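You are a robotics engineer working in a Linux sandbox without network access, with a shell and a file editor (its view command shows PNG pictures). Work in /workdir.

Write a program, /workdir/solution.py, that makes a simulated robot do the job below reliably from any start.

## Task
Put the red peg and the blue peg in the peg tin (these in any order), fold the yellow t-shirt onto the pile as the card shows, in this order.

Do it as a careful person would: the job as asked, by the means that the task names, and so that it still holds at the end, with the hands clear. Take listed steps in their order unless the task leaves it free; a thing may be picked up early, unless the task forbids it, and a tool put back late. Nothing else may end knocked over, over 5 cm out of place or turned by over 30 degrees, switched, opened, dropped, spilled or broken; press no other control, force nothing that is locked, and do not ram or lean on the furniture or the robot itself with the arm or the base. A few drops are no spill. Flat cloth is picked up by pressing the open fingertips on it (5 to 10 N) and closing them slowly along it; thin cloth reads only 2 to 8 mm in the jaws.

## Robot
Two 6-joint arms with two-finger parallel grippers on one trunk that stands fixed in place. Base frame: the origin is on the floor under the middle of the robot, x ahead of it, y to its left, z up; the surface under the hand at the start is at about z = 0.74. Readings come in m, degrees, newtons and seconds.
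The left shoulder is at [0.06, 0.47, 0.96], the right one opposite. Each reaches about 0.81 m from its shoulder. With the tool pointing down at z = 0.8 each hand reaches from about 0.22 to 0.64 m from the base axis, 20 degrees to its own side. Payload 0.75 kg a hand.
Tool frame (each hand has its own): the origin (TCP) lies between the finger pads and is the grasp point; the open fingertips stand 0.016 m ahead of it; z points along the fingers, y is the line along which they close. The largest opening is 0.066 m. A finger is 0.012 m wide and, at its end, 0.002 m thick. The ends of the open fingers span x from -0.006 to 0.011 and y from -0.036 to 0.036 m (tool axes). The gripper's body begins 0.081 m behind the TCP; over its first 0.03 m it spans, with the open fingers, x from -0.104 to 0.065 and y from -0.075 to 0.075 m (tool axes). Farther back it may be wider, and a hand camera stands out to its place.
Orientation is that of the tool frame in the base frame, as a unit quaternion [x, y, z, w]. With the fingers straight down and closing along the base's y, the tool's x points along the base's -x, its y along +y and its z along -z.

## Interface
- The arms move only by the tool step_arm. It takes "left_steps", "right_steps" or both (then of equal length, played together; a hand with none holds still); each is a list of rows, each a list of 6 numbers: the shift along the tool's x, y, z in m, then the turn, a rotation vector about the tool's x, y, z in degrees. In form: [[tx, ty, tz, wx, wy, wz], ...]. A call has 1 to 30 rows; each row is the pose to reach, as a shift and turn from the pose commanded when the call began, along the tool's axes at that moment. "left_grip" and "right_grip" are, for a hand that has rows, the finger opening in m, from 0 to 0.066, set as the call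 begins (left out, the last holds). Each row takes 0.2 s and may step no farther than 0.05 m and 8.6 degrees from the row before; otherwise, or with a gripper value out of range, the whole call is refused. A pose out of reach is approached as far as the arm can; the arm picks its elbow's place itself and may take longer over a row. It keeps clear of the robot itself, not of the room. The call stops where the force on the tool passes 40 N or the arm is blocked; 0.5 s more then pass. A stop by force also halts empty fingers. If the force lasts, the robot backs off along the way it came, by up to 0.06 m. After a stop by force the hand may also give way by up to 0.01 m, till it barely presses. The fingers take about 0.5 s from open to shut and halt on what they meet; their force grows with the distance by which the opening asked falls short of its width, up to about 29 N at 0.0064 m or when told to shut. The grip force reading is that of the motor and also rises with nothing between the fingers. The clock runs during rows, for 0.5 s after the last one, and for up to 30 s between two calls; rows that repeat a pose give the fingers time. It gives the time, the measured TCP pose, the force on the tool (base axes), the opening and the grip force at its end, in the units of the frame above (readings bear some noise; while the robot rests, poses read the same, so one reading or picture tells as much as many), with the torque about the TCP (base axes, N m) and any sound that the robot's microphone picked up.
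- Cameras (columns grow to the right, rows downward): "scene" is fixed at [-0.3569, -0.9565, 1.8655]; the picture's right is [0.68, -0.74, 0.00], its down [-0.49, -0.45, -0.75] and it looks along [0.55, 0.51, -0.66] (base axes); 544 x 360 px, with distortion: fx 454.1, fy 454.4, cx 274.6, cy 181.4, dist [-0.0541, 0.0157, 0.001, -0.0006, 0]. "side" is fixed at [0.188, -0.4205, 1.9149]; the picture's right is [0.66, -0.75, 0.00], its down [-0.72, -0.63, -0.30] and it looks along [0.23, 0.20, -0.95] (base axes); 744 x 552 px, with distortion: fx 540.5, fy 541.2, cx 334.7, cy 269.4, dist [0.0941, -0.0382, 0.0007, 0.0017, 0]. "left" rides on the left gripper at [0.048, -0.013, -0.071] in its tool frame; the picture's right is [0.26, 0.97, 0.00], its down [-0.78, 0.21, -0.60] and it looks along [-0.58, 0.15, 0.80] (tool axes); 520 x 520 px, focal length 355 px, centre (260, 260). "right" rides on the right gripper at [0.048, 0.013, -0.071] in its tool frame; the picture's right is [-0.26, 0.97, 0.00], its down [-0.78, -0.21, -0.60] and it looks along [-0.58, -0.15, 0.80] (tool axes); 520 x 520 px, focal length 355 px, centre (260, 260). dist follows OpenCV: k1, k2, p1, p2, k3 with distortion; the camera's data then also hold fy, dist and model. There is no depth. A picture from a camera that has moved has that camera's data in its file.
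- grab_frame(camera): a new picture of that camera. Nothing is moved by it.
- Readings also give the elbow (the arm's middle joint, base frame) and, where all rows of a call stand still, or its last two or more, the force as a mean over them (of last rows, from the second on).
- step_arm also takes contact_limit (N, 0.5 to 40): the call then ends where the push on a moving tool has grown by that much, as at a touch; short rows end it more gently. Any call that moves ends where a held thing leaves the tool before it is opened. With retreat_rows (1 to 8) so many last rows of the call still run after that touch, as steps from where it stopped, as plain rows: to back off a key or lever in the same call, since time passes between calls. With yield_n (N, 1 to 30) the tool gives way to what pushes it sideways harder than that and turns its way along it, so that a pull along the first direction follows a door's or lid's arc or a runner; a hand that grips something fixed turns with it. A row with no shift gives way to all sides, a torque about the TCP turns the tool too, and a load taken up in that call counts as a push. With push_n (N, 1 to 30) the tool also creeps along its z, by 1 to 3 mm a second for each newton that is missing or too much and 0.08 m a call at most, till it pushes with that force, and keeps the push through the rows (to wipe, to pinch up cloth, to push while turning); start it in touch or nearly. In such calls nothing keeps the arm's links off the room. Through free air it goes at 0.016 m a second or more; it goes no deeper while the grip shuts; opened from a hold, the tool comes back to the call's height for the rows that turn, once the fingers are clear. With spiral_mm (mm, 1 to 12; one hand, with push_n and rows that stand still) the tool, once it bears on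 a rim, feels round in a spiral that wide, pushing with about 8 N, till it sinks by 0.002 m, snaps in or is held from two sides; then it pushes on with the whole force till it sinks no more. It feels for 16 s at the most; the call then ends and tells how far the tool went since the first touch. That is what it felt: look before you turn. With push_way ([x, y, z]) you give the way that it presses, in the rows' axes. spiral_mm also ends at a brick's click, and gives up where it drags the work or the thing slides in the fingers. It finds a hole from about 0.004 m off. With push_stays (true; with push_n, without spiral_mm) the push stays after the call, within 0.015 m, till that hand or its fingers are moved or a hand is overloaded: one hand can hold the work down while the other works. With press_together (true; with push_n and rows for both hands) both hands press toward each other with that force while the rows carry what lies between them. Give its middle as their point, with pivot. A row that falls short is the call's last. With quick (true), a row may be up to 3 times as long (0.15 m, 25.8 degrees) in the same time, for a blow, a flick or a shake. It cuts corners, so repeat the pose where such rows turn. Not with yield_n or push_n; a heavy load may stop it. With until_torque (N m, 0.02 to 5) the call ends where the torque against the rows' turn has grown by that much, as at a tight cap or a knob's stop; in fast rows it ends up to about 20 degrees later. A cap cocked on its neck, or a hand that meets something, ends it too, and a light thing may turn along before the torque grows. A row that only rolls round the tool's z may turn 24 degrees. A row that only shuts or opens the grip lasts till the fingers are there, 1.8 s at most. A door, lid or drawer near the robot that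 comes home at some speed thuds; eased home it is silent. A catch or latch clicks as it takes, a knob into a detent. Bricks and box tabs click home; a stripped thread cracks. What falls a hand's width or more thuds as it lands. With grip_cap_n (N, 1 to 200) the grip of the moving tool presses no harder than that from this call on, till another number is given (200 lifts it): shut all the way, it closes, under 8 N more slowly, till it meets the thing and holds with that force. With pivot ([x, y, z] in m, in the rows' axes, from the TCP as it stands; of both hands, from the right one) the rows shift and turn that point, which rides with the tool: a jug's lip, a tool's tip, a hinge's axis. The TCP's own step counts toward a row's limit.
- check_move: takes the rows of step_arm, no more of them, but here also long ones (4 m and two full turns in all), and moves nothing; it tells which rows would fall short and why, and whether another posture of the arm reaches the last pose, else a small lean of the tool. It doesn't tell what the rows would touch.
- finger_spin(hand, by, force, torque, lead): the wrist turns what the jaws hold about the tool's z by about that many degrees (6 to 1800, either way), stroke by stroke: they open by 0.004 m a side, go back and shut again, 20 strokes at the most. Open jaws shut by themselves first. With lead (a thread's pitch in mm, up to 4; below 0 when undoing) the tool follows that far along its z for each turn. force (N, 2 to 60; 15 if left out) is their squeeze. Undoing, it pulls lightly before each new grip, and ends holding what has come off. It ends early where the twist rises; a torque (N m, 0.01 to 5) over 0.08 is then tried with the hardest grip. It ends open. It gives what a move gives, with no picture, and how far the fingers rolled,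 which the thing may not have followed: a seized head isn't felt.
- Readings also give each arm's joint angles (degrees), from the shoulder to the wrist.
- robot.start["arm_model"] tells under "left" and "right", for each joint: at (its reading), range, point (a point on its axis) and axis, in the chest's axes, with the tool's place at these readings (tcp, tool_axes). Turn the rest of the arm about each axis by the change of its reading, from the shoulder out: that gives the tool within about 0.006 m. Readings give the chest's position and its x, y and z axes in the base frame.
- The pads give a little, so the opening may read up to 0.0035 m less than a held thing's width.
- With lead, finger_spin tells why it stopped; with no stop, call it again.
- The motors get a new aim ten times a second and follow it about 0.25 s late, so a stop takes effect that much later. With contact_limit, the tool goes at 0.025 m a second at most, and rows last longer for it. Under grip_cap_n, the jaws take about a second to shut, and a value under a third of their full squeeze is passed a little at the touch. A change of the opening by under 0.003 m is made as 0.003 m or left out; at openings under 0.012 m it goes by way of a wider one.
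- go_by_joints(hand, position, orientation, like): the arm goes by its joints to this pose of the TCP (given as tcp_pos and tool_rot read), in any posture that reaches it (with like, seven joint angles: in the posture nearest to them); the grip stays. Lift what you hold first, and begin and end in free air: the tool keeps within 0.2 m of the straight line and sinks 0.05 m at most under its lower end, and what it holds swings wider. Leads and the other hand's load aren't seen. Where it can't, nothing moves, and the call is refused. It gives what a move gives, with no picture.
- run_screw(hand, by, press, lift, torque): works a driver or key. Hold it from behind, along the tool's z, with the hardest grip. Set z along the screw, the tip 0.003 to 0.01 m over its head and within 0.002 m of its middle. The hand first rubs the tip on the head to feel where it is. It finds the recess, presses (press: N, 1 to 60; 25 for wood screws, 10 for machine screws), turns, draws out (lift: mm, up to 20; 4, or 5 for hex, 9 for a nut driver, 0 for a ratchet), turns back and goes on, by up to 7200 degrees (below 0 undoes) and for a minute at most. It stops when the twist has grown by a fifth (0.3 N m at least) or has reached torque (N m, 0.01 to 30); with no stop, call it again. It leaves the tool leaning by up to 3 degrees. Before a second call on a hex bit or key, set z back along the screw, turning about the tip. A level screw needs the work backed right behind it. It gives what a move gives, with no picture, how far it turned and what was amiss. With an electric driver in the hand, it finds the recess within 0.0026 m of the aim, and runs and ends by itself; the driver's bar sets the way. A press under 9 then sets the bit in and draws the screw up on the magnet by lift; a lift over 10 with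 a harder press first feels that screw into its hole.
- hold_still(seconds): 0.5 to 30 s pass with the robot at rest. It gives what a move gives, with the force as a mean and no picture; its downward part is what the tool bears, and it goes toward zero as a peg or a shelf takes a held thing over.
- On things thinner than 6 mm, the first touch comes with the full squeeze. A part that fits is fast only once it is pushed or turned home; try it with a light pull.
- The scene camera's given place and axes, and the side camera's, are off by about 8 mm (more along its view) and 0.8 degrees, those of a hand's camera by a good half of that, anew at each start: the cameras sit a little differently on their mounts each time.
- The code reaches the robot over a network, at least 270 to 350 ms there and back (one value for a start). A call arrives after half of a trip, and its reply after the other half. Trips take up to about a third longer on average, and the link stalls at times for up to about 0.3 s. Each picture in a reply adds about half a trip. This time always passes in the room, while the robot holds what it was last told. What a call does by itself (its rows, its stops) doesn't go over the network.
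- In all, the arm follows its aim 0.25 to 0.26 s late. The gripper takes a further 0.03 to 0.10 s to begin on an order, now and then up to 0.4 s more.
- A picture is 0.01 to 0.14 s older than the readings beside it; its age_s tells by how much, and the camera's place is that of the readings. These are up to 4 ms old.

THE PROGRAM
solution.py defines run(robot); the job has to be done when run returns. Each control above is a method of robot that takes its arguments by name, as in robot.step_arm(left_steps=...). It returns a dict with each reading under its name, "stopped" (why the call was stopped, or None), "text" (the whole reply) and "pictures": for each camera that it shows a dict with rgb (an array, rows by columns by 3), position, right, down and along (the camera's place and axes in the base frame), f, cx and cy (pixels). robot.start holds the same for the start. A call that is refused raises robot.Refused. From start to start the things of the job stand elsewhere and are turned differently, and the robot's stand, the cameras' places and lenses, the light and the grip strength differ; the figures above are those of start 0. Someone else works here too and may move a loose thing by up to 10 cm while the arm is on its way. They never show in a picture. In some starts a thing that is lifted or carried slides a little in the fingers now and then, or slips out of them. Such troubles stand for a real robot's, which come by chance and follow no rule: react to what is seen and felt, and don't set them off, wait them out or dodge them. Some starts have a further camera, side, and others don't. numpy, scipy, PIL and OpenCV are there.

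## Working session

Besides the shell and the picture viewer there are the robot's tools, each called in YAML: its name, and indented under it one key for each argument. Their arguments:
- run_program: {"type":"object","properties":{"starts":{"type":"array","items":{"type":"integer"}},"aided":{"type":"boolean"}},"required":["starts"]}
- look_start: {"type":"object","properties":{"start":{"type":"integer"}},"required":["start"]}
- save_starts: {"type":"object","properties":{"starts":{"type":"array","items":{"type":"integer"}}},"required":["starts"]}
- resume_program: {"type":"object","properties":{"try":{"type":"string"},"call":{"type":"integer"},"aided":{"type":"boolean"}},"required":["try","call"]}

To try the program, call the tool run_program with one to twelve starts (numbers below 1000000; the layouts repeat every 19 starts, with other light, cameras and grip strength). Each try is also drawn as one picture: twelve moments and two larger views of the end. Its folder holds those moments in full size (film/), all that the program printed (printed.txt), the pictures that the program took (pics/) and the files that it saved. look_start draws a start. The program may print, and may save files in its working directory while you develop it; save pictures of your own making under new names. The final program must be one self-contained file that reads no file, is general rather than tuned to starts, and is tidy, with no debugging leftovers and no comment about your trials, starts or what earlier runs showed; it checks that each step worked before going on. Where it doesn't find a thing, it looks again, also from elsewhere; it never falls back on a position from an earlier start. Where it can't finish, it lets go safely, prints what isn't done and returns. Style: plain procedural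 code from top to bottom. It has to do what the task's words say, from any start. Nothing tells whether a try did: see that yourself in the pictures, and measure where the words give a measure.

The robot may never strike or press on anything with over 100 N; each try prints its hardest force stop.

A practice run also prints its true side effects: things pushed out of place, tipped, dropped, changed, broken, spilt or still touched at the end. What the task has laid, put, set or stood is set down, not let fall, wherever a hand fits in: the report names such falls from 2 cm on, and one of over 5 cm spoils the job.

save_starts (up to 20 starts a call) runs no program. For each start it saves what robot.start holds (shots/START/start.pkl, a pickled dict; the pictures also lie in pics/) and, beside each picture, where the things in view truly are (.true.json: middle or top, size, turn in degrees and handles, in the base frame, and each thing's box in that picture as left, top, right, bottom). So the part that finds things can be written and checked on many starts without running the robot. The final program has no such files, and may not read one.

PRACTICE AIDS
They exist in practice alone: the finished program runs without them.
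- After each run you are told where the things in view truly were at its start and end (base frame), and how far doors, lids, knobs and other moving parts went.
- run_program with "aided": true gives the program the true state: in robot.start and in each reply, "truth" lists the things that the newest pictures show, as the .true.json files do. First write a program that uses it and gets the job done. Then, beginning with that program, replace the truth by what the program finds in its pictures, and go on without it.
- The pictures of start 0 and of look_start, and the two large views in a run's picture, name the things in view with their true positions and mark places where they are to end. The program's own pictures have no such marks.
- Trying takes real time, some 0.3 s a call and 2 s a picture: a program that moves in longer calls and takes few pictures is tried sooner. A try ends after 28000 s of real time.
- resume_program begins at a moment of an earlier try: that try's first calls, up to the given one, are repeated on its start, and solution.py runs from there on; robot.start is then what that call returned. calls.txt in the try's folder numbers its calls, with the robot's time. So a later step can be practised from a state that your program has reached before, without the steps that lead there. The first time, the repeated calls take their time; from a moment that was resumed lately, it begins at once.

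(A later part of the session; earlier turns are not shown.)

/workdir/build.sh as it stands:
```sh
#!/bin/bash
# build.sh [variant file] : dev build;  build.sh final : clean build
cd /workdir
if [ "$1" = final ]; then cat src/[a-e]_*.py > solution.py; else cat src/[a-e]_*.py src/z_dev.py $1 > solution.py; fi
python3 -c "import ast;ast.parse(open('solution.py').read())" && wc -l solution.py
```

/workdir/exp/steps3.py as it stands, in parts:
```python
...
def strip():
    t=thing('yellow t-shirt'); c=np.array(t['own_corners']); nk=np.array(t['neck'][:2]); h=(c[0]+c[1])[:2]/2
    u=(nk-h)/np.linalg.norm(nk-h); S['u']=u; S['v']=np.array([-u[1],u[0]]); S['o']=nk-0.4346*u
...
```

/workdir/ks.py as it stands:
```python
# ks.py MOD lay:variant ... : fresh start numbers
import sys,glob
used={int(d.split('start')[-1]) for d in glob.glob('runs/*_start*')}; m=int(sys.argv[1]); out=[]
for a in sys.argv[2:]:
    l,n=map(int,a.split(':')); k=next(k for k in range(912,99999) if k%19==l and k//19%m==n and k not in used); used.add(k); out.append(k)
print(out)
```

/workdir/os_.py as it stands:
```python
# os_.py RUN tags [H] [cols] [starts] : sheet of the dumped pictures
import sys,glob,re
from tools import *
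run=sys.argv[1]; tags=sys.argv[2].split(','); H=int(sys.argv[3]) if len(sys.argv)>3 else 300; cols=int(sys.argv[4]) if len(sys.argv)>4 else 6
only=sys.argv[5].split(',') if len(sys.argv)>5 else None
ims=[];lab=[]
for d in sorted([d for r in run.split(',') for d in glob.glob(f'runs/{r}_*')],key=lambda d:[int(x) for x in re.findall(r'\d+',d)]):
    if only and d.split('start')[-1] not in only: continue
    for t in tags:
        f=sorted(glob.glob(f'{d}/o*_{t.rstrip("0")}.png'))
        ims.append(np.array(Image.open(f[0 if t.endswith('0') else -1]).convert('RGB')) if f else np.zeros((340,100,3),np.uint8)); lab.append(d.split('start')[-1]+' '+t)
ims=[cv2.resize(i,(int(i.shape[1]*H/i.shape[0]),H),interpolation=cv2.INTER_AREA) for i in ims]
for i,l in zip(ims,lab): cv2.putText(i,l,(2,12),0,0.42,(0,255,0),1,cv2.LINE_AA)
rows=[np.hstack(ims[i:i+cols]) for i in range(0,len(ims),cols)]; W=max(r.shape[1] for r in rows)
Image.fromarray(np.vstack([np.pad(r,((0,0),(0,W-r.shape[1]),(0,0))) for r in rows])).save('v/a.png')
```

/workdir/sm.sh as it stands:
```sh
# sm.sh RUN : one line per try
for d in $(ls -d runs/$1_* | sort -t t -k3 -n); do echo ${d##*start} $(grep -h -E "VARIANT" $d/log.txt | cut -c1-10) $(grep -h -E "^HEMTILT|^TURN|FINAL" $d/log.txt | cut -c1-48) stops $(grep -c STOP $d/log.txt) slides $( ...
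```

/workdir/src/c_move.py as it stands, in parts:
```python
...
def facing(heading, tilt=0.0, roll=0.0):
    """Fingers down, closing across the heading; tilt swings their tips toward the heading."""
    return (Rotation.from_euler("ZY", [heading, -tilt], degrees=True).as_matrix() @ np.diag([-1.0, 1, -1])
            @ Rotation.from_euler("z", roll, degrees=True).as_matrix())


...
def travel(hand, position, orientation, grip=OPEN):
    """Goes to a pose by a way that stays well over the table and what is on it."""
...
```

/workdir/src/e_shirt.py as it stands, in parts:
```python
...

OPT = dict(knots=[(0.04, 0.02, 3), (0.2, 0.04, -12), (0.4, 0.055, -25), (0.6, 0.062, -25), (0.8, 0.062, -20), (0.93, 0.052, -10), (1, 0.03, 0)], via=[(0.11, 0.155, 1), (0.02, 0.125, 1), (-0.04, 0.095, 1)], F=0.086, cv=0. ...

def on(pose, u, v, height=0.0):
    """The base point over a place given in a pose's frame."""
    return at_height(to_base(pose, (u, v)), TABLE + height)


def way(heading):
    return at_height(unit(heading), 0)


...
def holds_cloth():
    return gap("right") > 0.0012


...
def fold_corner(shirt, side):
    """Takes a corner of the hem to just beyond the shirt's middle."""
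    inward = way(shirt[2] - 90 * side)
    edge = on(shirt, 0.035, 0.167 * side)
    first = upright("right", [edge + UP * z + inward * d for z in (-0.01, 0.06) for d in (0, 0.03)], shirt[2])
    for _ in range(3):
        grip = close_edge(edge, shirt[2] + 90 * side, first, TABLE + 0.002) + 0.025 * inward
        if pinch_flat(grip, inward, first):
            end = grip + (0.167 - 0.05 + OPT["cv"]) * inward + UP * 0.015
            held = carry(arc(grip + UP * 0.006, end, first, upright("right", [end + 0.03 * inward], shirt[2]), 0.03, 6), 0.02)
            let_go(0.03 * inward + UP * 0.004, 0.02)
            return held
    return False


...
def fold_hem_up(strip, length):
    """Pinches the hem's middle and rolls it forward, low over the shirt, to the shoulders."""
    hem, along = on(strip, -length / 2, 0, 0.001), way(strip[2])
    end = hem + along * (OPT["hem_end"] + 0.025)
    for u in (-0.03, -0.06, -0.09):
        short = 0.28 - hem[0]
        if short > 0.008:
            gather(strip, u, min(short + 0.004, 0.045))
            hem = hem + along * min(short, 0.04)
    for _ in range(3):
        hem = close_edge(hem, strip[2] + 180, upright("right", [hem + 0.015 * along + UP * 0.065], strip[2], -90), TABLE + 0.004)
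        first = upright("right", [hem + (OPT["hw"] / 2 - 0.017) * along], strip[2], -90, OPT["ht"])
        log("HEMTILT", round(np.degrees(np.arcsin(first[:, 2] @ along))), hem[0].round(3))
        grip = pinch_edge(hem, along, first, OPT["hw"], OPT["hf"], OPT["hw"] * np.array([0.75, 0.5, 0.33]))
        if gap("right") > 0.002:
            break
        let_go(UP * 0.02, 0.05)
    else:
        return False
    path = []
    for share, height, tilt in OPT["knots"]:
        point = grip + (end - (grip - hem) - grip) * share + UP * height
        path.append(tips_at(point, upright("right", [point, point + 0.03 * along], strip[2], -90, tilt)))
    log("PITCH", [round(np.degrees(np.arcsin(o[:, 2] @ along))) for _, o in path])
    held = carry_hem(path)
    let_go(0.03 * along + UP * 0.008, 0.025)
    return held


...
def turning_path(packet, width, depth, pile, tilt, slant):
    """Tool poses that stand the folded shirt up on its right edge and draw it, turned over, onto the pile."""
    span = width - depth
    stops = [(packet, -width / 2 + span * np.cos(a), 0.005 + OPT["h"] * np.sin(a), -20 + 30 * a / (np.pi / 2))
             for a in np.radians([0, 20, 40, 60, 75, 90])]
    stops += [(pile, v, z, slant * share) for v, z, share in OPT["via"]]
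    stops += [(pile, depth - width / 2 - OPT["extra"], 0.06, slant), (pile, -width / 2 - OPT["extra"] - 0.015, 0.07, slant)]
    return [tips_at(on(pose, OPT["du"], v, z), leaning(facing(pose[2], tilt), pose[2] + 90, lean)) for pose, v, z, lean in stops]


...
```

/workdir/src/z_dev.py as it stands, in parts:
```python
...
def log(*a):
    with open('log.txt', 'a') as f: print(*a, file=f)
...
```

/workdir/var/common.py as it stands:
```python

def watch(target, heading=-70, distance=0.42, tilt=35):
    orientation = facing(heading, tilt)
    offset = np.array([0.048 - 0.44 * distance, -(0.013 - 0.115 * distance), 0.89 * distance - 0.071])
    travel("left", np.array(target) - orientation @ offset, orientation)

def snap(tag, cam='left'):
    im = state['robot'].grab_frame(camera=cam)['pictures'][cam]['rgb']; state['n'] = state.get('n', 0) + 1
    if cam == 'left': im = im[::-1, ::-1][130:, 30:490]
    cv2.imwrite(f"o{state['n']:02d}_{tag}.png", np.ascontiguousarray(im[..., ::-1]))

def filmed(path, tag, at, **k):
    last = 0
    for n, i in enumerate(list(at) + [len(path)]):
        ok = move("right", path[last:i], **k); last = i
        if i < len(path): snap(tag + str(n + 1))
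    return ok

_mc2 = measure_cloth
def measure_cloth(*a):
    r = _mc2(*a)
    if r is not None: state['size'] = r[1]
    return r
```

View /workdir/v/a.png

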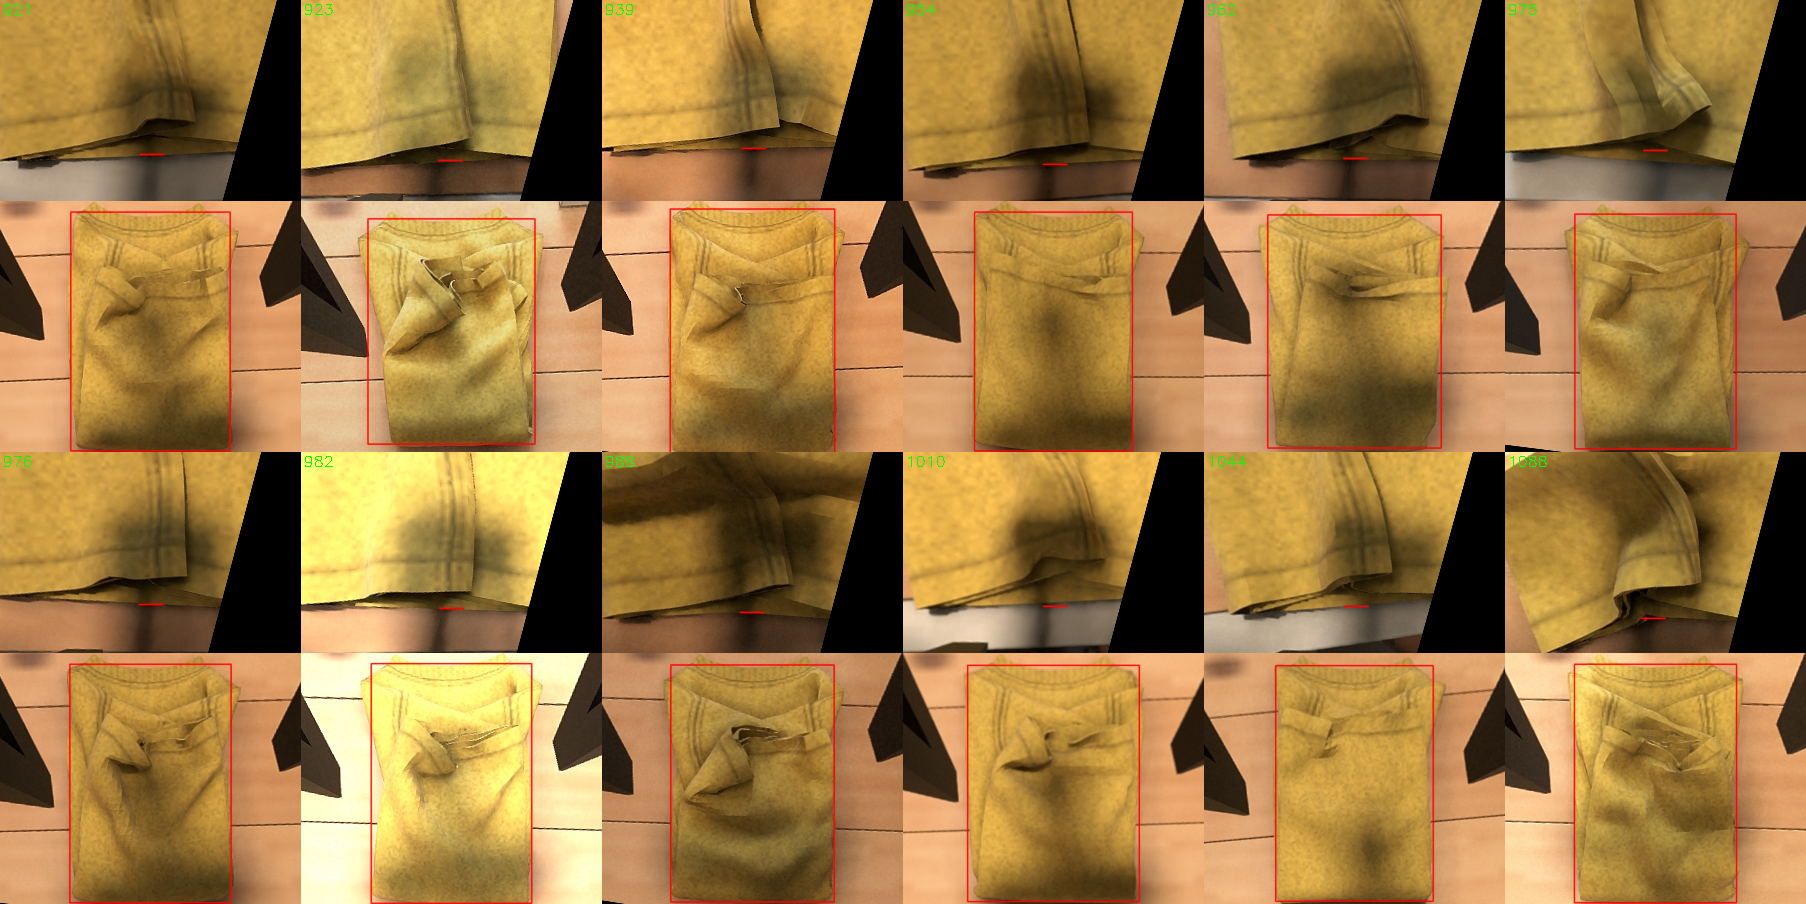

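```bash
cd /workdir; python3 - <<'E'
import glob,cv2,numpy as np
rows=[]
for k in (921,976,982,939,954,962,975,1044):
    ims=[]
    for t in ('hem0','hem1','hem2'):
        im=cv2.imread(glob.glob(f'runs/022_start{k}/o*_{t}.png')[0]); x={'hem0':210,'hem1':170,'hem2':90}[t]; ims.append(cv2.resize(im[110:270,x:x+200],None,fx=1.55,fy=1.55,interpolation=cv2.INTER_CUBIC))
    cv2.putText(ims[0],str(k),(2,14),0,.5,(0,255,0),1); rows.append(np.hstack(ims))
cv2.imwrite('v/a.png',np.hstack([np.vstack(rows[:4]),np.vstack(rows[4:8])]))
E
```

```text
(no output)
```

View /workdir/v/a.png

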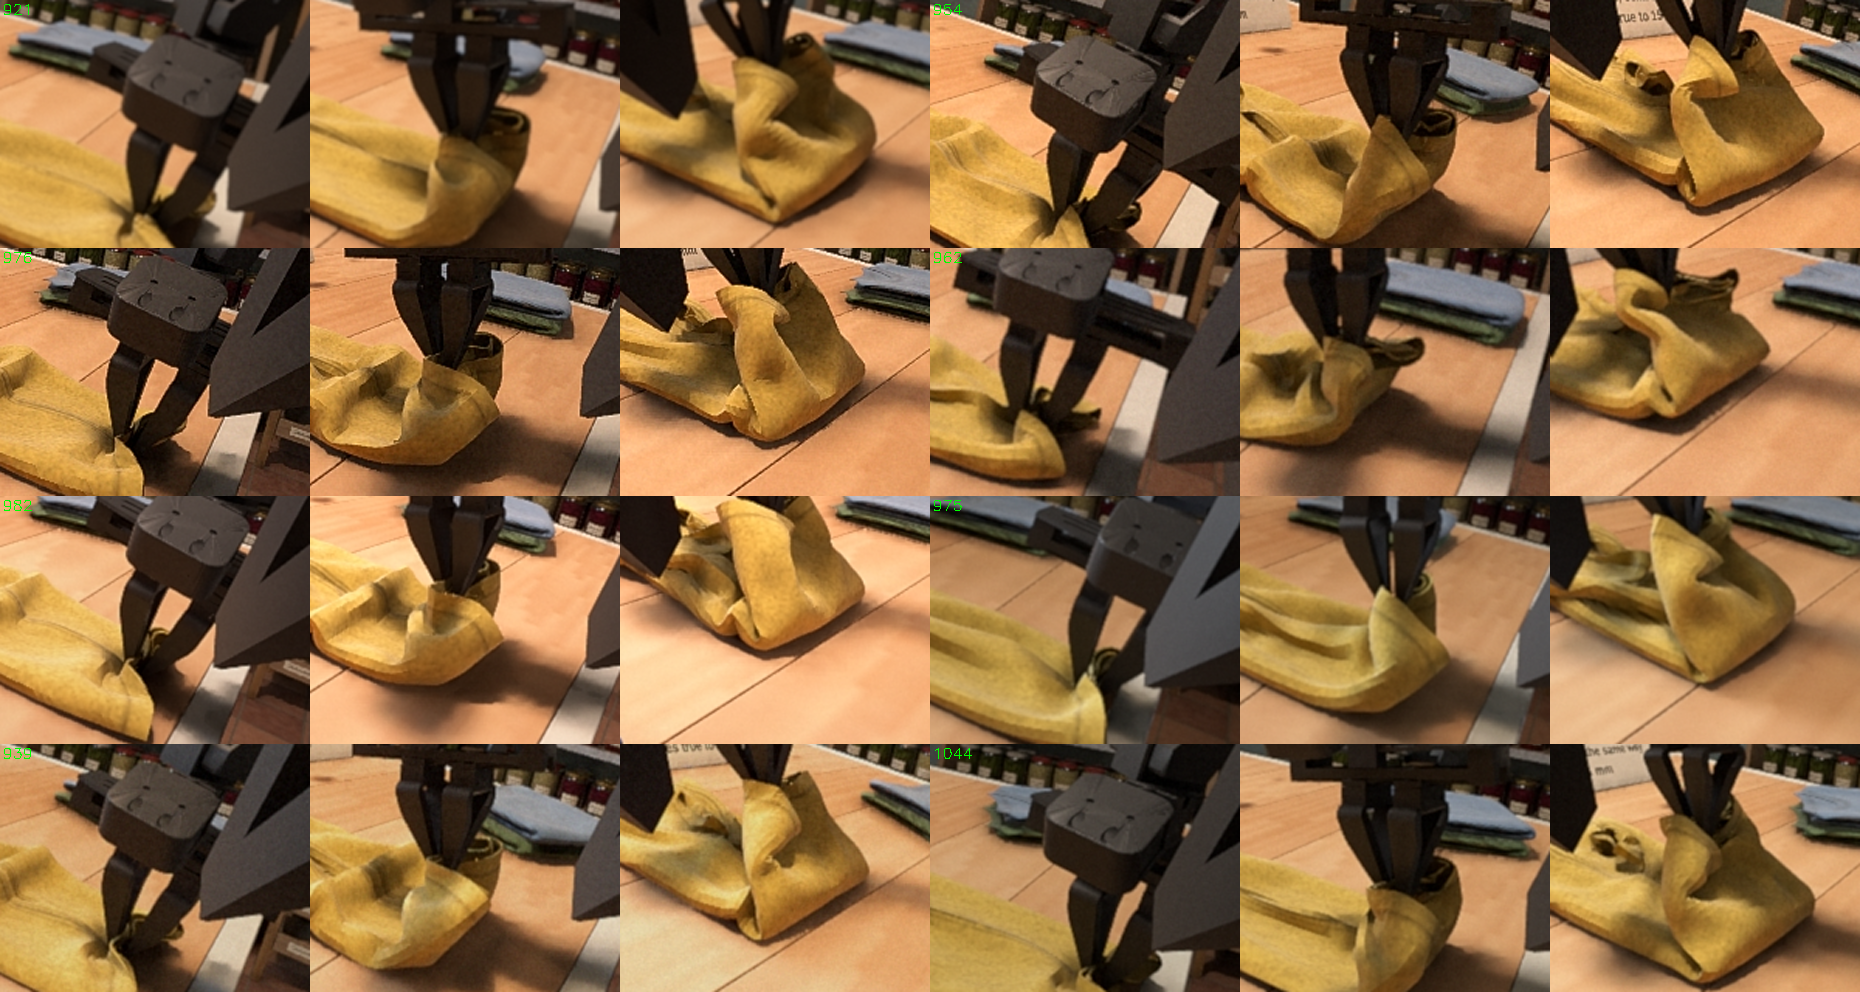

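```bash
cd /workdir; python3 - <<'E'
s=open('src/e_shirt.py').read()
s=s.replace('hem, along = on(strip, -length / 2, 0, 0.001), way(strip[2])\n    end = hem + along * (OPT["hem_end"] + 0.025)',
 'hem, along = on(strip, -length / 2, OPT["hv"], 0.001), way(strip[2])\n    end = on(strip, OPT["hem_end"] + 0.025 - length / 2, OPT["hv"] + 0.005, 0.001)')
s=s.replace('OPT["hw"] * np.array([0.75, 0.5, 0.33])','OPT["hw"] * np.array([0.8, 0.6, 0.4, 0.25])')
s=s.replace('(0.167 - 0.05 + OPT["cv"])','(0.167 - 0.05 + (OPT["cv"] if side < 0 else OPT["cvl"]))')
s=s.replace('OPT = dict(','OPT = dict(hv=0.01, cvl=0.022, rise=None, ')
old=s[s.index('    stops = [(packet, -width / 2 + span * np.cos(a)'):s.index('    stops += [(pile, v, z, slant * share)')]
new='''    stops = [(packet, -width / 2 + span * (1 - share), 0.005 + OPT["h"] * height, -20 + (20 + min(slant, 20)) * share)
             for share, height in ((0, 0), (0.08, 0.17), (0.35, 0.5), (0.7, 0.82), (1, 1))]
'''
s=s.replace(old,new)
open('src/e_shirt.py','w').write(s)
E
cat > var/v9.py <<'E'

_top = turn_onto_pile
_carry = carry
def turn_onto_pile(packet, width, pile):
    global carry
    watch(on(packet, 0, -0.14, 0.09), -75, 0.58, 48)
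    def carry(path, step):
        filmed(path, 'roll', (2, 4, 5, 6, 7), step=step); snap('roll6')
        return holds_cloth()
    r = _top(packet, width, pile)
    travel("left", np.array([0.33, 0.4, 1.05]), facing(0))
    return r

KN = [(0.04, 0.025, 3), (0.2, 0.07, -12), (0.4, 0.125, -25), (0.6, 0.145, -25), (0.8, 0.125, -20), (0.93, 0.08, -10), (1, 0.03, 0)]
def variant():
    global put_pegs_in_tin
    put_pegs_in_tin = lambda: []
    n = K // 19 % 8
    OPT.update(hem_end=0.322, hw=0.066, ht=7, knots=KN, cvl=(0.022, 0.01)[n // 4], h=(0.16, 0.195)[n % 2], a1=(12, 30)[n // 2 % 2],
               via=([(0.11, 0.155, 1), (0.02, 0.125, 1), (-0.04, 0.095, 1)], [(0.1, 0.19, 1), (0.02, 0.15, 1), (-0.04, 0.105, 1)])[n % 2])
    log('VARIANT', n, OPT)
E
./build.sh "var/common.py var/v9.py"; python3 ks.py 8 18:0 3:1 2:2 12:3 9:4 6:5 7:6 8:7 11:1 0:6 4:3 14:4
```

```text
1026 solution.py
[1082, 1086, 1104, 981, 997, 1013, 1033, 1053, 942, 1178, 973, 1002]
```

run_program:
  starts: [1082,1086,1104,981,997,1013,1033,1053,942,1178,973,1002]

```text
start 1082: the program ran to its end; ended at 208 s after 121 calls; force stops 0; side effects: none; picture: runs/023_start1082/film.png
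truly, at the start (base frame, m): red peg middle [0.461, 0.207, 0.748], turned 179.0 degrees; wash tin top [0.545, 0.07, 0.744], turned -90.0 degrees; blue peg middle [0.437, 0.077, 0.748], turned 42.0 degrees; yellow t-shirt middle [0.581, -0.28, 0.742], its own corners (two of the hem, then the upper outer ends) [[0.359, -0.458, 0.742], [0.341, -0.126, 0.742], [0.683, -0.022, 0.743], [0.709, -0.526, 0.743]], the middle of its top edge [0.784, -0.269, 0.742], 100% lying open; peg tin middle [0.545, 0.07, 0.757], turned -90.0 degrees
truly, at the end (base frame, m): red peg middle [0.461, 0.207, 0.748], turned 179.0 degrees; wash tin top [0.545, 0.07, 0.744], turned -90.0 degrees; blue peg middle [0.437, 0.077, 0.748], turned 42.0 degrees; yellow t-shirt middle [0.515, -0.697, 0.795], its own corners (two of the hem, then the upper outer ends) [[0.61, -0.693, 0.789], [0.614, -0.671, 0.795], [0.54, -0.639, 0.787], [0.572, -0.71, 0.798]], the middle of its top edge [0.601, -0.628, 0.793], 26% lying open; folded blue t-shirt middle [0.509, -0.67, 0.771], turned -61.0 degrees; folded green t-shirt middle [0.515, -0.665, 0.75], turned -64.0 degrees

start 1086: the program ran to its end; ended at 191 s after 113 calls; force stops 0; side effects: none; picture: runs/023_start1086/film.png
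truly, at the start (base frame, m): red peg middle [0.315, -0.003, 0.748], turned -79.0 degrees; wash tin top [0.495, 0.07, 0.744], turned -90.0 degrees; blue peg middle [0.382, 0.029, 0.748], turned -129.0 degrees; yellow t-shirt middle [0.531, -0.28, 0.742], its own corners (two of the hem, then the upper outer ends) [[0.309, -0.458, 0.742], [0.291, -0.126, 0.742], [0.633, -0.022, 0.743], [0.659, -0.526, 0.743]], the middle of its top edge [0.734, -0.269, 0.742], 100% lying open; peg tin middle [0.495, 0.07, 0.757], turned -90.0 degrees
truly, at the end (base frame, m): red peg middle [0.315, -0.003, 0.748], turned -79.0 degrees; wash tin top [0.495, 0.07, 0.744], turned -90.0 degrees; blue peg middle [0.382, 0.029, 0.748], turned -129.0 degrees; yellow t-shirt middle [0.504, -0.686, 0.797], its own corners (two of the hem, then the upper outer ends) [[0.563, -0.663, 0.789], [0.571, -0.656, 0.793], [0.532, -0.615, 0.796], [0.565, -0.694, 0.803]], the middle of its top edge [0.61, -0.637, 0.783], 28% lying open; folded blue t-shirt middle [0.517, -0.669, 0.771], turned -63.0 degrees; folded green t-shirt middle [0.524, -0.664, 0.75], turned -66.0 degrees; folding card middle [0.864, -0.546, 0.873], turned -93.0 degrees

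start 1104: the program ran to its end; ended at 204 s after 122 calls; force stops 1, the hardest at 40 N; side effects: none; picture: runs/023_start1104/film.png
truly, at the start (base frame, m): red peg middle [0.291, 0.068, 0.748], turned -33.0 degrees; wash tin top [0.445, 0.12, 0.744], turned -90.0 degrees; blue peg middle [0.454, 0.281, 0.748], turned 5.0 degrees; yellow t-shirt middle [0.481, -0.23, 0.742], its own corners (two of the hem, then the upper outer ends) [[0.259, -0.408, 0.742], [0.241, -0.076, 0.742], [0.583, 0.028, 0.743], [0.609, -0.476, 0.743]], the middle of its top edge [0.684, -0.219, 0.742], 100% lying open; peg tin middle [0.445, 0.12, 0.757], turned -90.0 degrees
truly, at the end (base frame, m): red peg middle [0.291, 0.068, 0.748], turned -33.0 degrees; wash tin top [0.445, 0.12, 0.744], turned -90.0 degrees; blue peg middle [0.454, 0.281, 0.748], turned 5.0 degrees; yellow t-shirt middle [0.366, -0.636, 0.796], its own corners (two of the hem, then the upper outer ends) [[0.443, -0.532, 0.769], [0.441, -0.664, 0.786], [0.424, -0.595, 0.787], [0.409, -0.698, 0.808]], the middle of its top edge [0.482, -0.64, 0.783], 28% lying open; folded blue t-shirt middle [0.379, -0.637, 0.771], turned -93.0 degrees; folded green t-shirt middle [0.389, -0.637, 0.75], turned -96.0 degrees; peg tin middle [0.445, 0.12, 0.757], turned -90.0 degrees

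start 981: the program ran to its end; ended at 190 s after 121 calls; force stops 0; side effects: none; picture: runs/023_start981/film.png
truly, at the start (base frame, m): red peg middle [0.431, 0.008, 0.748], turned 67.0 degrees; wash tin top [0.326, 0.114, 0.744], turned -177.0 degrees; blue peg middle [0.294, -0.12, 0.748], turned 157.0 degrees; yellow t-shirt middle [0.481, -0.33, 0.742], its own corners (two of the hem, then the upper outer ends) [[0.259, -0.508, 0.742], [0.241, -0.176, 0.742], [0.583, -0.072, 0.743], [0.609, -0.576, 0.743]], the middle of its top edge [0.684, -0.319, 0.742], 100% lying open; peg tin middle [0.326, 0.114, 0.757], turned -177.0 degrees; folded blue t-shirt middle [0.366, -0.677, 0.771], turned -87.0 degrees; folded green t-shirt middle [0.377, -0.671, 0.75], turned -90.0 degrees
truly, at the end (base frame, m): red peg middle [0.431, 0.008, 0.748], turned 67.0 degrees; wash tin top [0.326, 0.114, 0.744], turned -177.0 degrees; blue peg middle [0.294, -0.12, 0.748], turned 157.0 degrees; yellow t-shirt middle [0.337, -0.68, 0.796], its own corners (two of the hem, then the upper outer ends) [[0.4, -0.684, 0.783], [0.412, -0.678, 0.791], [0.377, -0.614, 0.79], [0.395, -0.716, 0.804]], the middle of its top edge [0.447, -0.635, 0.783], 27% lying open; folded blue t-shirt middle [0.366, -0.677, 0.771], turned -87.0 degrees; folded green t-shirt middle [0.377, -0.671, 0.75], turned -90.0 degrees; peg tin middle [0.326, 0.114, 0.757], turned -177.0 degrees

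start 997: the program ran to its end; ended at 192 s after 115 calls; force stops 1, the hardest at 43 N; side effects: none; picture: runs/023_start997/film.png
truly, at the start (base frame, m): red peg middle [0.388, 0.013, 0.748], turned 99.0 degrees; wash tin top [0.495, 0.02, 0.744], turned -90.0 degrees; blue peg middle [0.402, 0.18, 0.748], turned -90.0 degrees; yellow t-shirt middle [0.531, -0.33, 0.742], its own corners (two of the hem, then the upper outer ends) [[0.309, -0.508, 0.742], [0.291, -0.176, 0.742], [0.633, -0.072, 0.743], [0.659, -0.576, 0.743]], the middle of its top edge [0.734, -0.319, 0.742], 100% lying open; peg tin middle [0.495, 0.02, 0.757], turned -90.0 degrees
truly, at the end (base frame, m): red peg middle [0.388, 0.013, 0.748], turned 99.0 degrees; wash tin top [0.495, 0.02, 0.744], turned -90.0 degrees; blue peg middle [0.402, 0.18, 0.748], turned -90.0 degrees; yellow t-shirt middle [0.509, -0.753, 0.796], its own corners (two of the hem, then the upper outer ends) [[0.595, -0.671, 0.788], [0.584, -0.782, 0.783], [0.561, -0.694, 0.789], [0.567, -0.79, 0.802]], the middle of its top edge [0.623, -0.74, 0.783], 28% lying open; folded blue t-shirt middle [0.523, -0.752, 0.771], turned -87.0 degrees; folded green t-shirt middle [0.535, -0.746, 0.75], turned -90.0 degrees

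start 1013: the program ran to its end; ended at 191 s after 113 calls; force stops 1, the hardest at 40 N; side effects: none; picture: runs/023_start1013/film.png
truly, at the start (base frame, m): red peg middle [0.369, 0.118, 0.748], turned -80.0 degrees; wash tin top [0.455, 0.08, 0.744], turned 83.0 degrees; blue peg middle [0.317, 0.175, 0.748], turned -79.0 degrees; yellow t-shirt middle [0.531, -0.279, 0.742], its own corners (two of the hem, then the upper outer ends) [[0.309, -0.458, 0.742], [0.291, -0.125, 0.742], [0.633, -0.021, 0.743], [0.659, -0.525, 0.743]], the middle of its top edge [0.734, -0.269, 0.742], 100% lying open; peg tin middle [0.455, 0.08, 0.757], turned 83.0 degrees
truly, at the end (base frame, m): red peg middle [0.369, 0.118, 0.748], turned -80.0 degrees; wash tin top [0.455, 0.08, 0.744], turned 83.0 degrees; blue peg middle [0.317, 0.175, 0.748], turned -79.0 degrees; yellow t-shirt middle [0.523, -0.678, 0.793], its own corners (two of the hem, then the upper outer ends) [[0.6, -0.571, 0.742], [0.604, -0.699, 0.787], [0.559, -0.624, 0.786], [0.572, -0.701, 0.799]], the middle of its top edge [0.643, -0.671, 0.783], 30% lying open; folded blue t-shirt middle [0.545, -0.689, 0.771], turned -85.0 degrees; folded green t-shirt middle [0.557, -0.681, 0.75], turned -88.0 degrees

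start 1033: the program ran to its end; ended at 205 s after 120 calls; force stops 0; side effects: none; picture: runs/023_start1033/film.png
truly, at the start (base frame, m): red peg middle [0.352, 0.227, 0.748], turned -32.0 degrees; wash tin top [0.445, 0.12, 0.744], turned -90.0 degrees; blue peg middle [0.298, 0.072, 0.748], turned -154.0 degrees; yellow t-shirt middle [0.481, -0.229, 0.742], its own corners (two of the hem, then the upper outer ends) [[0.259, -0.408, 0.742], [0.241, -0.075, 0.742], [0.583, 0.029, 0.743], [0.609, -0.476, 0.743]], the middle of its top edge [0.684, -0.219, 0.742], 100% lying open; peg tin middle [0.445, 0.12, 0.757], turned -90.0 degrees
truly, at the end (base frame, m): red peg middle [0.352, 0.227, 0.748], turned -32.0 degrees; wash tin top [0.445, 0.12, 0.744], turned -90.0 degrees; blue peg middle [0.298, 0.072, 0.748], turned -154.0 degrees; yellow t-shirt middle [0.434, -0.648, 0.796], its own corners (two of the hem, then the upper outer ends) [[0.504, -0.646, 0.79], [0.515, -0.657, 0.787], [0.476, -0.593, 0.79], [0.492, -0.691, 0.803]], the middle of its top edge [0.523, -0.616, 0.784], 26% lying open; folded blue t-shirt middle [0.446, -0.647, 0.771], turned -75.0 degrees; folded green t-shirt middle [0.456, -0.634, 0.75], turned -78.0 degrees; peg tin middle [0.445, 0.12, 0.757], turned -90.0 degrees

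start 1053: the program ran to its end; ended at 196 s after 120 calls; force stops 0; side effects: none; picture: runs/023_start1053/film.png
truly, at the start (base frame, m): red peg middle [0.464, 0.157, 0.748], turned 82.0 degrees; wash tin top [0.352, 0.241, 0.744], turned -9.0 degrees; blue peg middle [0.302, 0.011, 0.748], turned -4.0 degrees; yellow t-shirt middle [0.481, -0.23, 0.742], its own corners (two of the hem, then the upper outer ends) [[0.259, -0.408, 0.742], [0.241, -0.076, 0.742], [0.583, 0.028, 0.743], [0.609, -0.476, 0.743]], the middle of its top edge [0.684, -0.219, 0.742], 100% lying open; peg tin middle [0.352, 0.241, 0.757], turned -9.0 degrees
truly, at the end (base frame, m): red peg middle [0.464, 0.157, 0.748], turned 82.0 degrees; wash tin top [0.352, 0.241, 0.744], turned -9.0 degrees; blue peg middle [0.302, 0.011, 0.748], turned -4.0 degrees; yellow t-shirt middle [0.396, -0.582, 0.793], its own corners (two of the hem, then the upper outer ends) [[0.43, -0.64, 0.783], [0.437, -0.651, 0.79], [0.451, -0.592, 0.807], [0.511, -0.523, 0.751]], the middle of its top edge [0.493, -0.621, 0.783], 31% lying open; folded blue t-shirt middle [0.397, -0.605, 0.771], turned -116.0 degrees; folded green t-shirt middle [0.406, -0.601, 0.75], turned -119.0 degrees; peg tin middle [0.352, 0.241, 0.757], turned -9.0 degrees

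start 942: the program ran to its end; ended at 194 s after 119 calls; force stops 0; side effects: none; picture: runs/023_start942/film.png
truly, at the start (base frame, m): red peg middle [0.3, 0.028, 0.748], turned 65.0 degrees; wash tin top [0.445, 0.07, 0.744], turned -90.0 degrees; blue peg middle [0.343, 0.161, 0.748], turned 141.0 degrees; yellow t-shirt middle [0.481, -0.28, 0.742], its own corners (two of the hem, then the upper outer ends) [[0.259, -0.458, 0.742], [0.241, -0.126, 0.742], [0.583, -0.022, 0.743], [0.609, -0.526, 0.743]], the middle of its top edge [0.684, -0.269, 0.742], 100% lying open; peg tin middle [0.445, 0.07, 0.757], turned -90.0 degrees
truly, at the end (base frame, m): red peg middle [0.3, 0.028, 0.748], turned 65.0 degrees; wash tin top [0.445, 0.07, 0.744], turned -90.0 degrees; blue peg middle [0.343, 0.161, 0.748], turned 141.0 degrees; yellow t-shirt middle [0.4, -0.676, 0.794], its own corners (two of the hem, then the upper outer ends) [[0.509, -0.585, 0.747], [0.467, -0.685, 0.788], [0.457, -0.628, 0.79], [0.447, -0.734, 0.804]], the middle of its top edge [0.513, -0.691, 0.783], 29% lying open; folded blue t-shirt middle [0.414, -0.679, 0.771], turned -98.0 degrees; folded green t-shirt middle [0.424, -0.683, 0.75], turned -101.0 degrees; folding card middle [0.776, -0.61, 0.873], turned -88.0 degrees

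start 1178: the program ran to its end; ended at 206 s after 130 calls; force stops 1, the hardest at 40 N; side effects: none; picture: runs/023_start1178/film.png
truly, at the start (base frame, m): red peg middle [0.324, 0.203, 0.748], turned -159.0 degrees; wash tin top [0.395, 0.07, 0.744], turned -90.0 degrees; blue peg middle [0.28, 0.014, 0.748], turned 105.0 degrees; yellow t-shirt middle [0.431, -0.279, 0.742], its own corners (two of the hem, then the upper outer ends) [[0.209, -0.458, 0.742], [0.191, -0.125, 0.742], [0.533, -0.021, 0.743], [0.559, -0.526, 0.743]], the middle of its top edge [0.634, -0.269, 0.742], 100% lying open; peg tin middle [0.395, 0.07, 0.757], turned -90.0 degrees
truly, at the end (base frame, m): red peg middle [0.324, 0.203, 0.748], turned -159.0 degrees; wash tin top [0.395, 0.07, 0.744], turned -90.0 degrees; blue peg middle [0.28, 0.014, 0.748], turned 105.0 degrees; yellow t-shirt middle [0.334, -0.706, 0.795], its own corners (two of the hem, then the upper outer ends) [[0.437, -0.626, 0.774], [0.396, -0.731, 0.785], [0.397, -0.663, 0.793], [0.372, -0.768, 0.806]], the middle of its top edge [0.449, -0.724, 0.783], 28% lying open; folded blue t-shirt middle [0.344, -0.709, 0.771], turned -105.0 degrees; folded green t-shirt middle [0.354, -0.709, 0.75], turned -108.0 degrees

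start 973: the program ran to its end; ended at 209 s after 122 calls; force stops 0; side effects: none; picture: runs/023_start973/film.png
truly, at the start (base frame, m): red peg middle [0.369, 0.033, 0.748], turned -163.0 degrees; wash tin top [0.418, 0.176, 0.744], turned -157.0 degrees; blue peg middle [0.268, 0.247, 0.748], turned 170.0 degrees; yellow t-shirt middle [0.481, -0.23, 0.742], its own corners (two of the hem, then the upper outer ends) [[0.259, -0.408, 0.742], [0.241, -0.076, 0.742], [0.583, 0.028, 0.743], [0.609, -0.476, 0.743]], the middle of its top edge [0.684, -0.219, 0.742], 100% lying open; peg tin middle [0.418, 0.176, 0.757], turned -157.0 degrees
truly, at the end (base frame, m): red peg middle [0.369, 0.033, 0.748], turned -163.0 degrees; wash tin top [0.418, 0.176, 0.744], turned -157.0 degrees; blue peg middle [0.268, 0.247, 0.748], turned 170.0 degrees; yellow t-shirt middle [0.437, -0.653, 0.798], its own corners (two of the hem, then the upper outer ends) [[0.487, -0.694, 0.783], [0.522, -0.685, 0.783], [0.493, -0.604, 0.785], [0.472, -0.69, 0.809]], the middle of its top edge [0.549, -0.659, 0.783], 26% lying open; folded blue t-shirt middle [0.448, -0.641, 0.771], turned -98.0 degrees; folded green t-shirt middle [0.458, -0.644, 0.75], turned -101.0 degrees; peg tin middle [0.418, 0.176, 0.757], turned -157.0 degrees

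start 1002: the program ran to its end; ended at 195 s after 122 calls; force stops 0; side effects: none; picture: runs/023_start1002/film.png
truly, at the start (base frame, m): red peg middle [0.376, 0.231, 0.748], turned 10.0 degrees; wash tin top [0.445, 0.12, 0.744], turned -90.0 degrees; blue peg middle [0.341, 0.0, 0.748], turned -35.0 degrees; yellow t-shirt middle [0.481, -0.23, 0.742], its own corners (two of the hem, then the upper outer ends) [[0.259, -0.408, 0.742], [0.241, -0.076, 0.742], [0.583, 0.028, 0.743], [0.609, -0.476, 0.743]], the middle of its top edge [0.684, -0.219, 0.742], 100% lying open; peg tin middle [0.445, 0.12, 0.757], turned -90.0 degrees
truly, at the end (base frame, m): red peg middle [0.376, 0.231, 0.748], turned 10.0 degrees; wash tin top [0.445, 0.12, 0.744], turned -90.0 degrees; blue peg middle [0.341, 0.0, 0.748], turned -35.0 degrees; yellow t-shirt middle [0.398, -0.656, 0.795], its own corners (two of the hem, then the upper outer ends) [[0.473, -0.569, 0.786], [0.483, -0.677, 0.785], [0.435, -0.596, 0.791], [0.455, -0.65, 0.791]], the middle of its top edge [0.514, -0.636, 0.783], 29% lying open; folded blue t-shirt middle [0.411, -0.657, 0.771], turned -80.0 degrees; folded green t-shirt middle [0.422, -0.645, 0.75], turned -82.0 degrees; peg tin middle [0.445, 0.12, 0.757], turned -90.0 degrees
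```

```bash
cd /workdir
bash sm.sh 023; python3 os_.py 023 strip,packet0,final 270 9
```

```text
942 VARIANT 1 HEMTILT 7 0.267 TURN 0 12 FINAL [-4. 3.] -1.0 [216. 192.] 0.942 stops 1 slides 1
973 VARIANT 3 HEMTILT 7 0.274 TURN 0 30 FINAL [ 2. -6.] 0.5 [207. 181.] 0.918 stops 0 slides 1
981 VARIANT 3 HEMTILT 7 0.276 TURN 0 30 FINAL [-17. 5.] 7.5 [217. 183.] 0.823 stops 1 slides 1
997 VARIANT 4 HEMTILT 7 0.296 TURN 9 0 FINAL [-5. 2.] 3.5 [217. 189.] 0.929 stops 1 slides 1
1002 VARIANT 4 HEMTILT 7 0.271 TURN 0 12 FINAL [-3. 2.] -1.5 [222. 192.] 0.945 stops 0 slides 1
1013 VARIANT 5 HEMTILT 7 0.296 TURN 6 6 FINAL [-7. 11.] 2.0 [223. 192.] 0.843 stops 1 slides 1
1033 VARIANT 6 HEMTILT 7 0.273 TURN 0 30 FINAL [-5. -0.] -5.5 [209. 183.] 0.834 stops 1 slides 1
1053 VARIANT 7 HEMTILT 7 0.274 TURN 0 30 FINAL [4. 7.] -16.0 [210. 205.] 0.858 stops 1 slides 1
1082 VARIANT 0 HEMTILT 7 0.352 TURN 9 0 FINAL [ 3. -17.] 2.0 [219. 182.] 0.889 stops 0 slides 1
1086 VARIANT 1 HEMTILT 7 0.293 TURN 3 6 FINAL [-8. -7.] 0.5 [221. 175.] 0.858 stops 1 slides 1
1104 VARIANT 2 HEMTILT 7 0.271 TURN 0 30 FINAL [-2. 5.] -2.0 [219. 191.] 0.816 stops 1 slides 1
1178 VARIANT 6 HEMTILT 7 0.255 TURN 0 30 FINAL [-0. -1.] 1.5 [218. 186.] 0.85 stops 1 slides 1
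```

View /workdir/v/a.png

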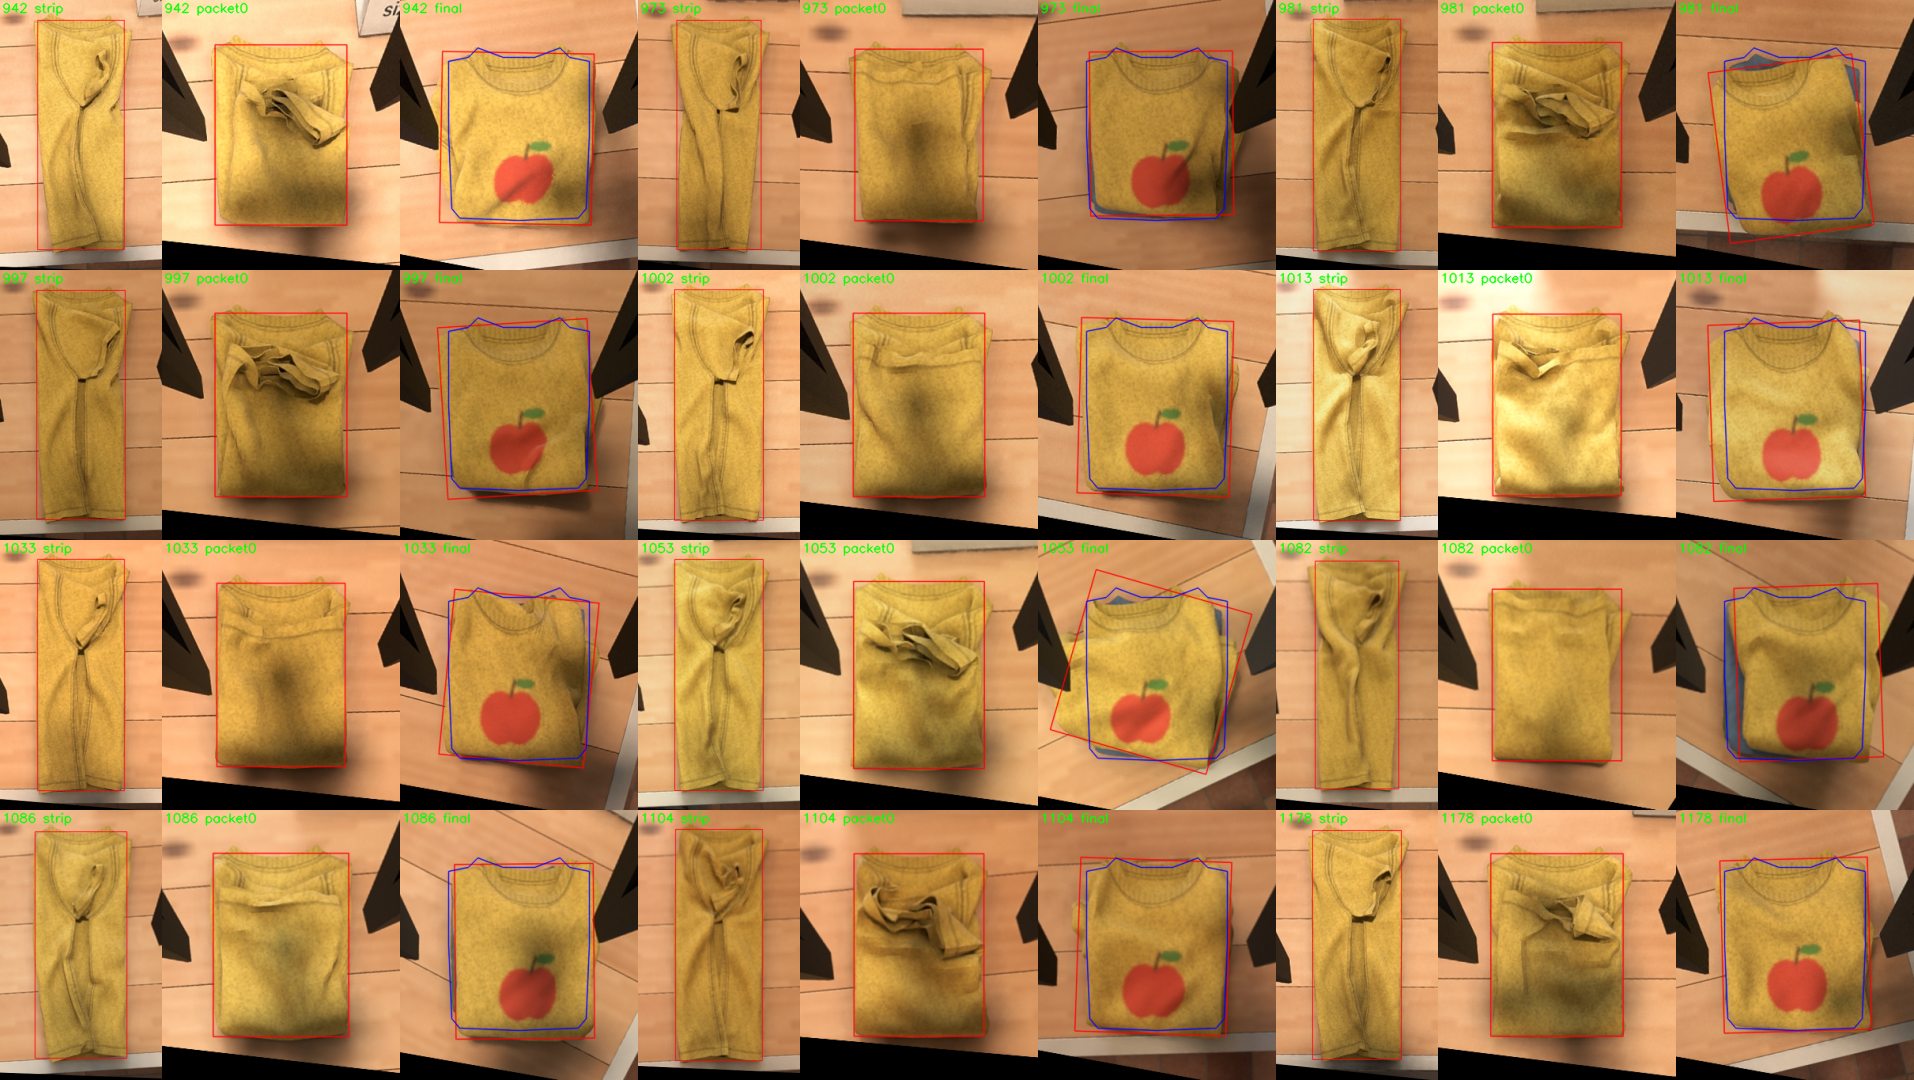

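```bash
cd /workdir; python3 - <<'E'
import glob,cv2,numpy as np
rows=[]
for k in (1013,942,1053,1002,1033,973):
    ims=[]
    for t in range(1,7):
        im=cv2.imread(glob.glob(f'runs/023_start{k}/o*_roll{t}.png')[0]); ims.append(cv2.resize(im[20:200,70:290],None,fx=1.2,fy=1.2,interpolation=cv2.INTER_CUBIC))
    cv2.putText(ims[0],str(k),(2,14),0,.5,(0,255,0),1); rows.append(np.hstack(ims))
cv2.imwrite('v/a.png',np.vstack(rows))
E
```

```text
(no output)
```

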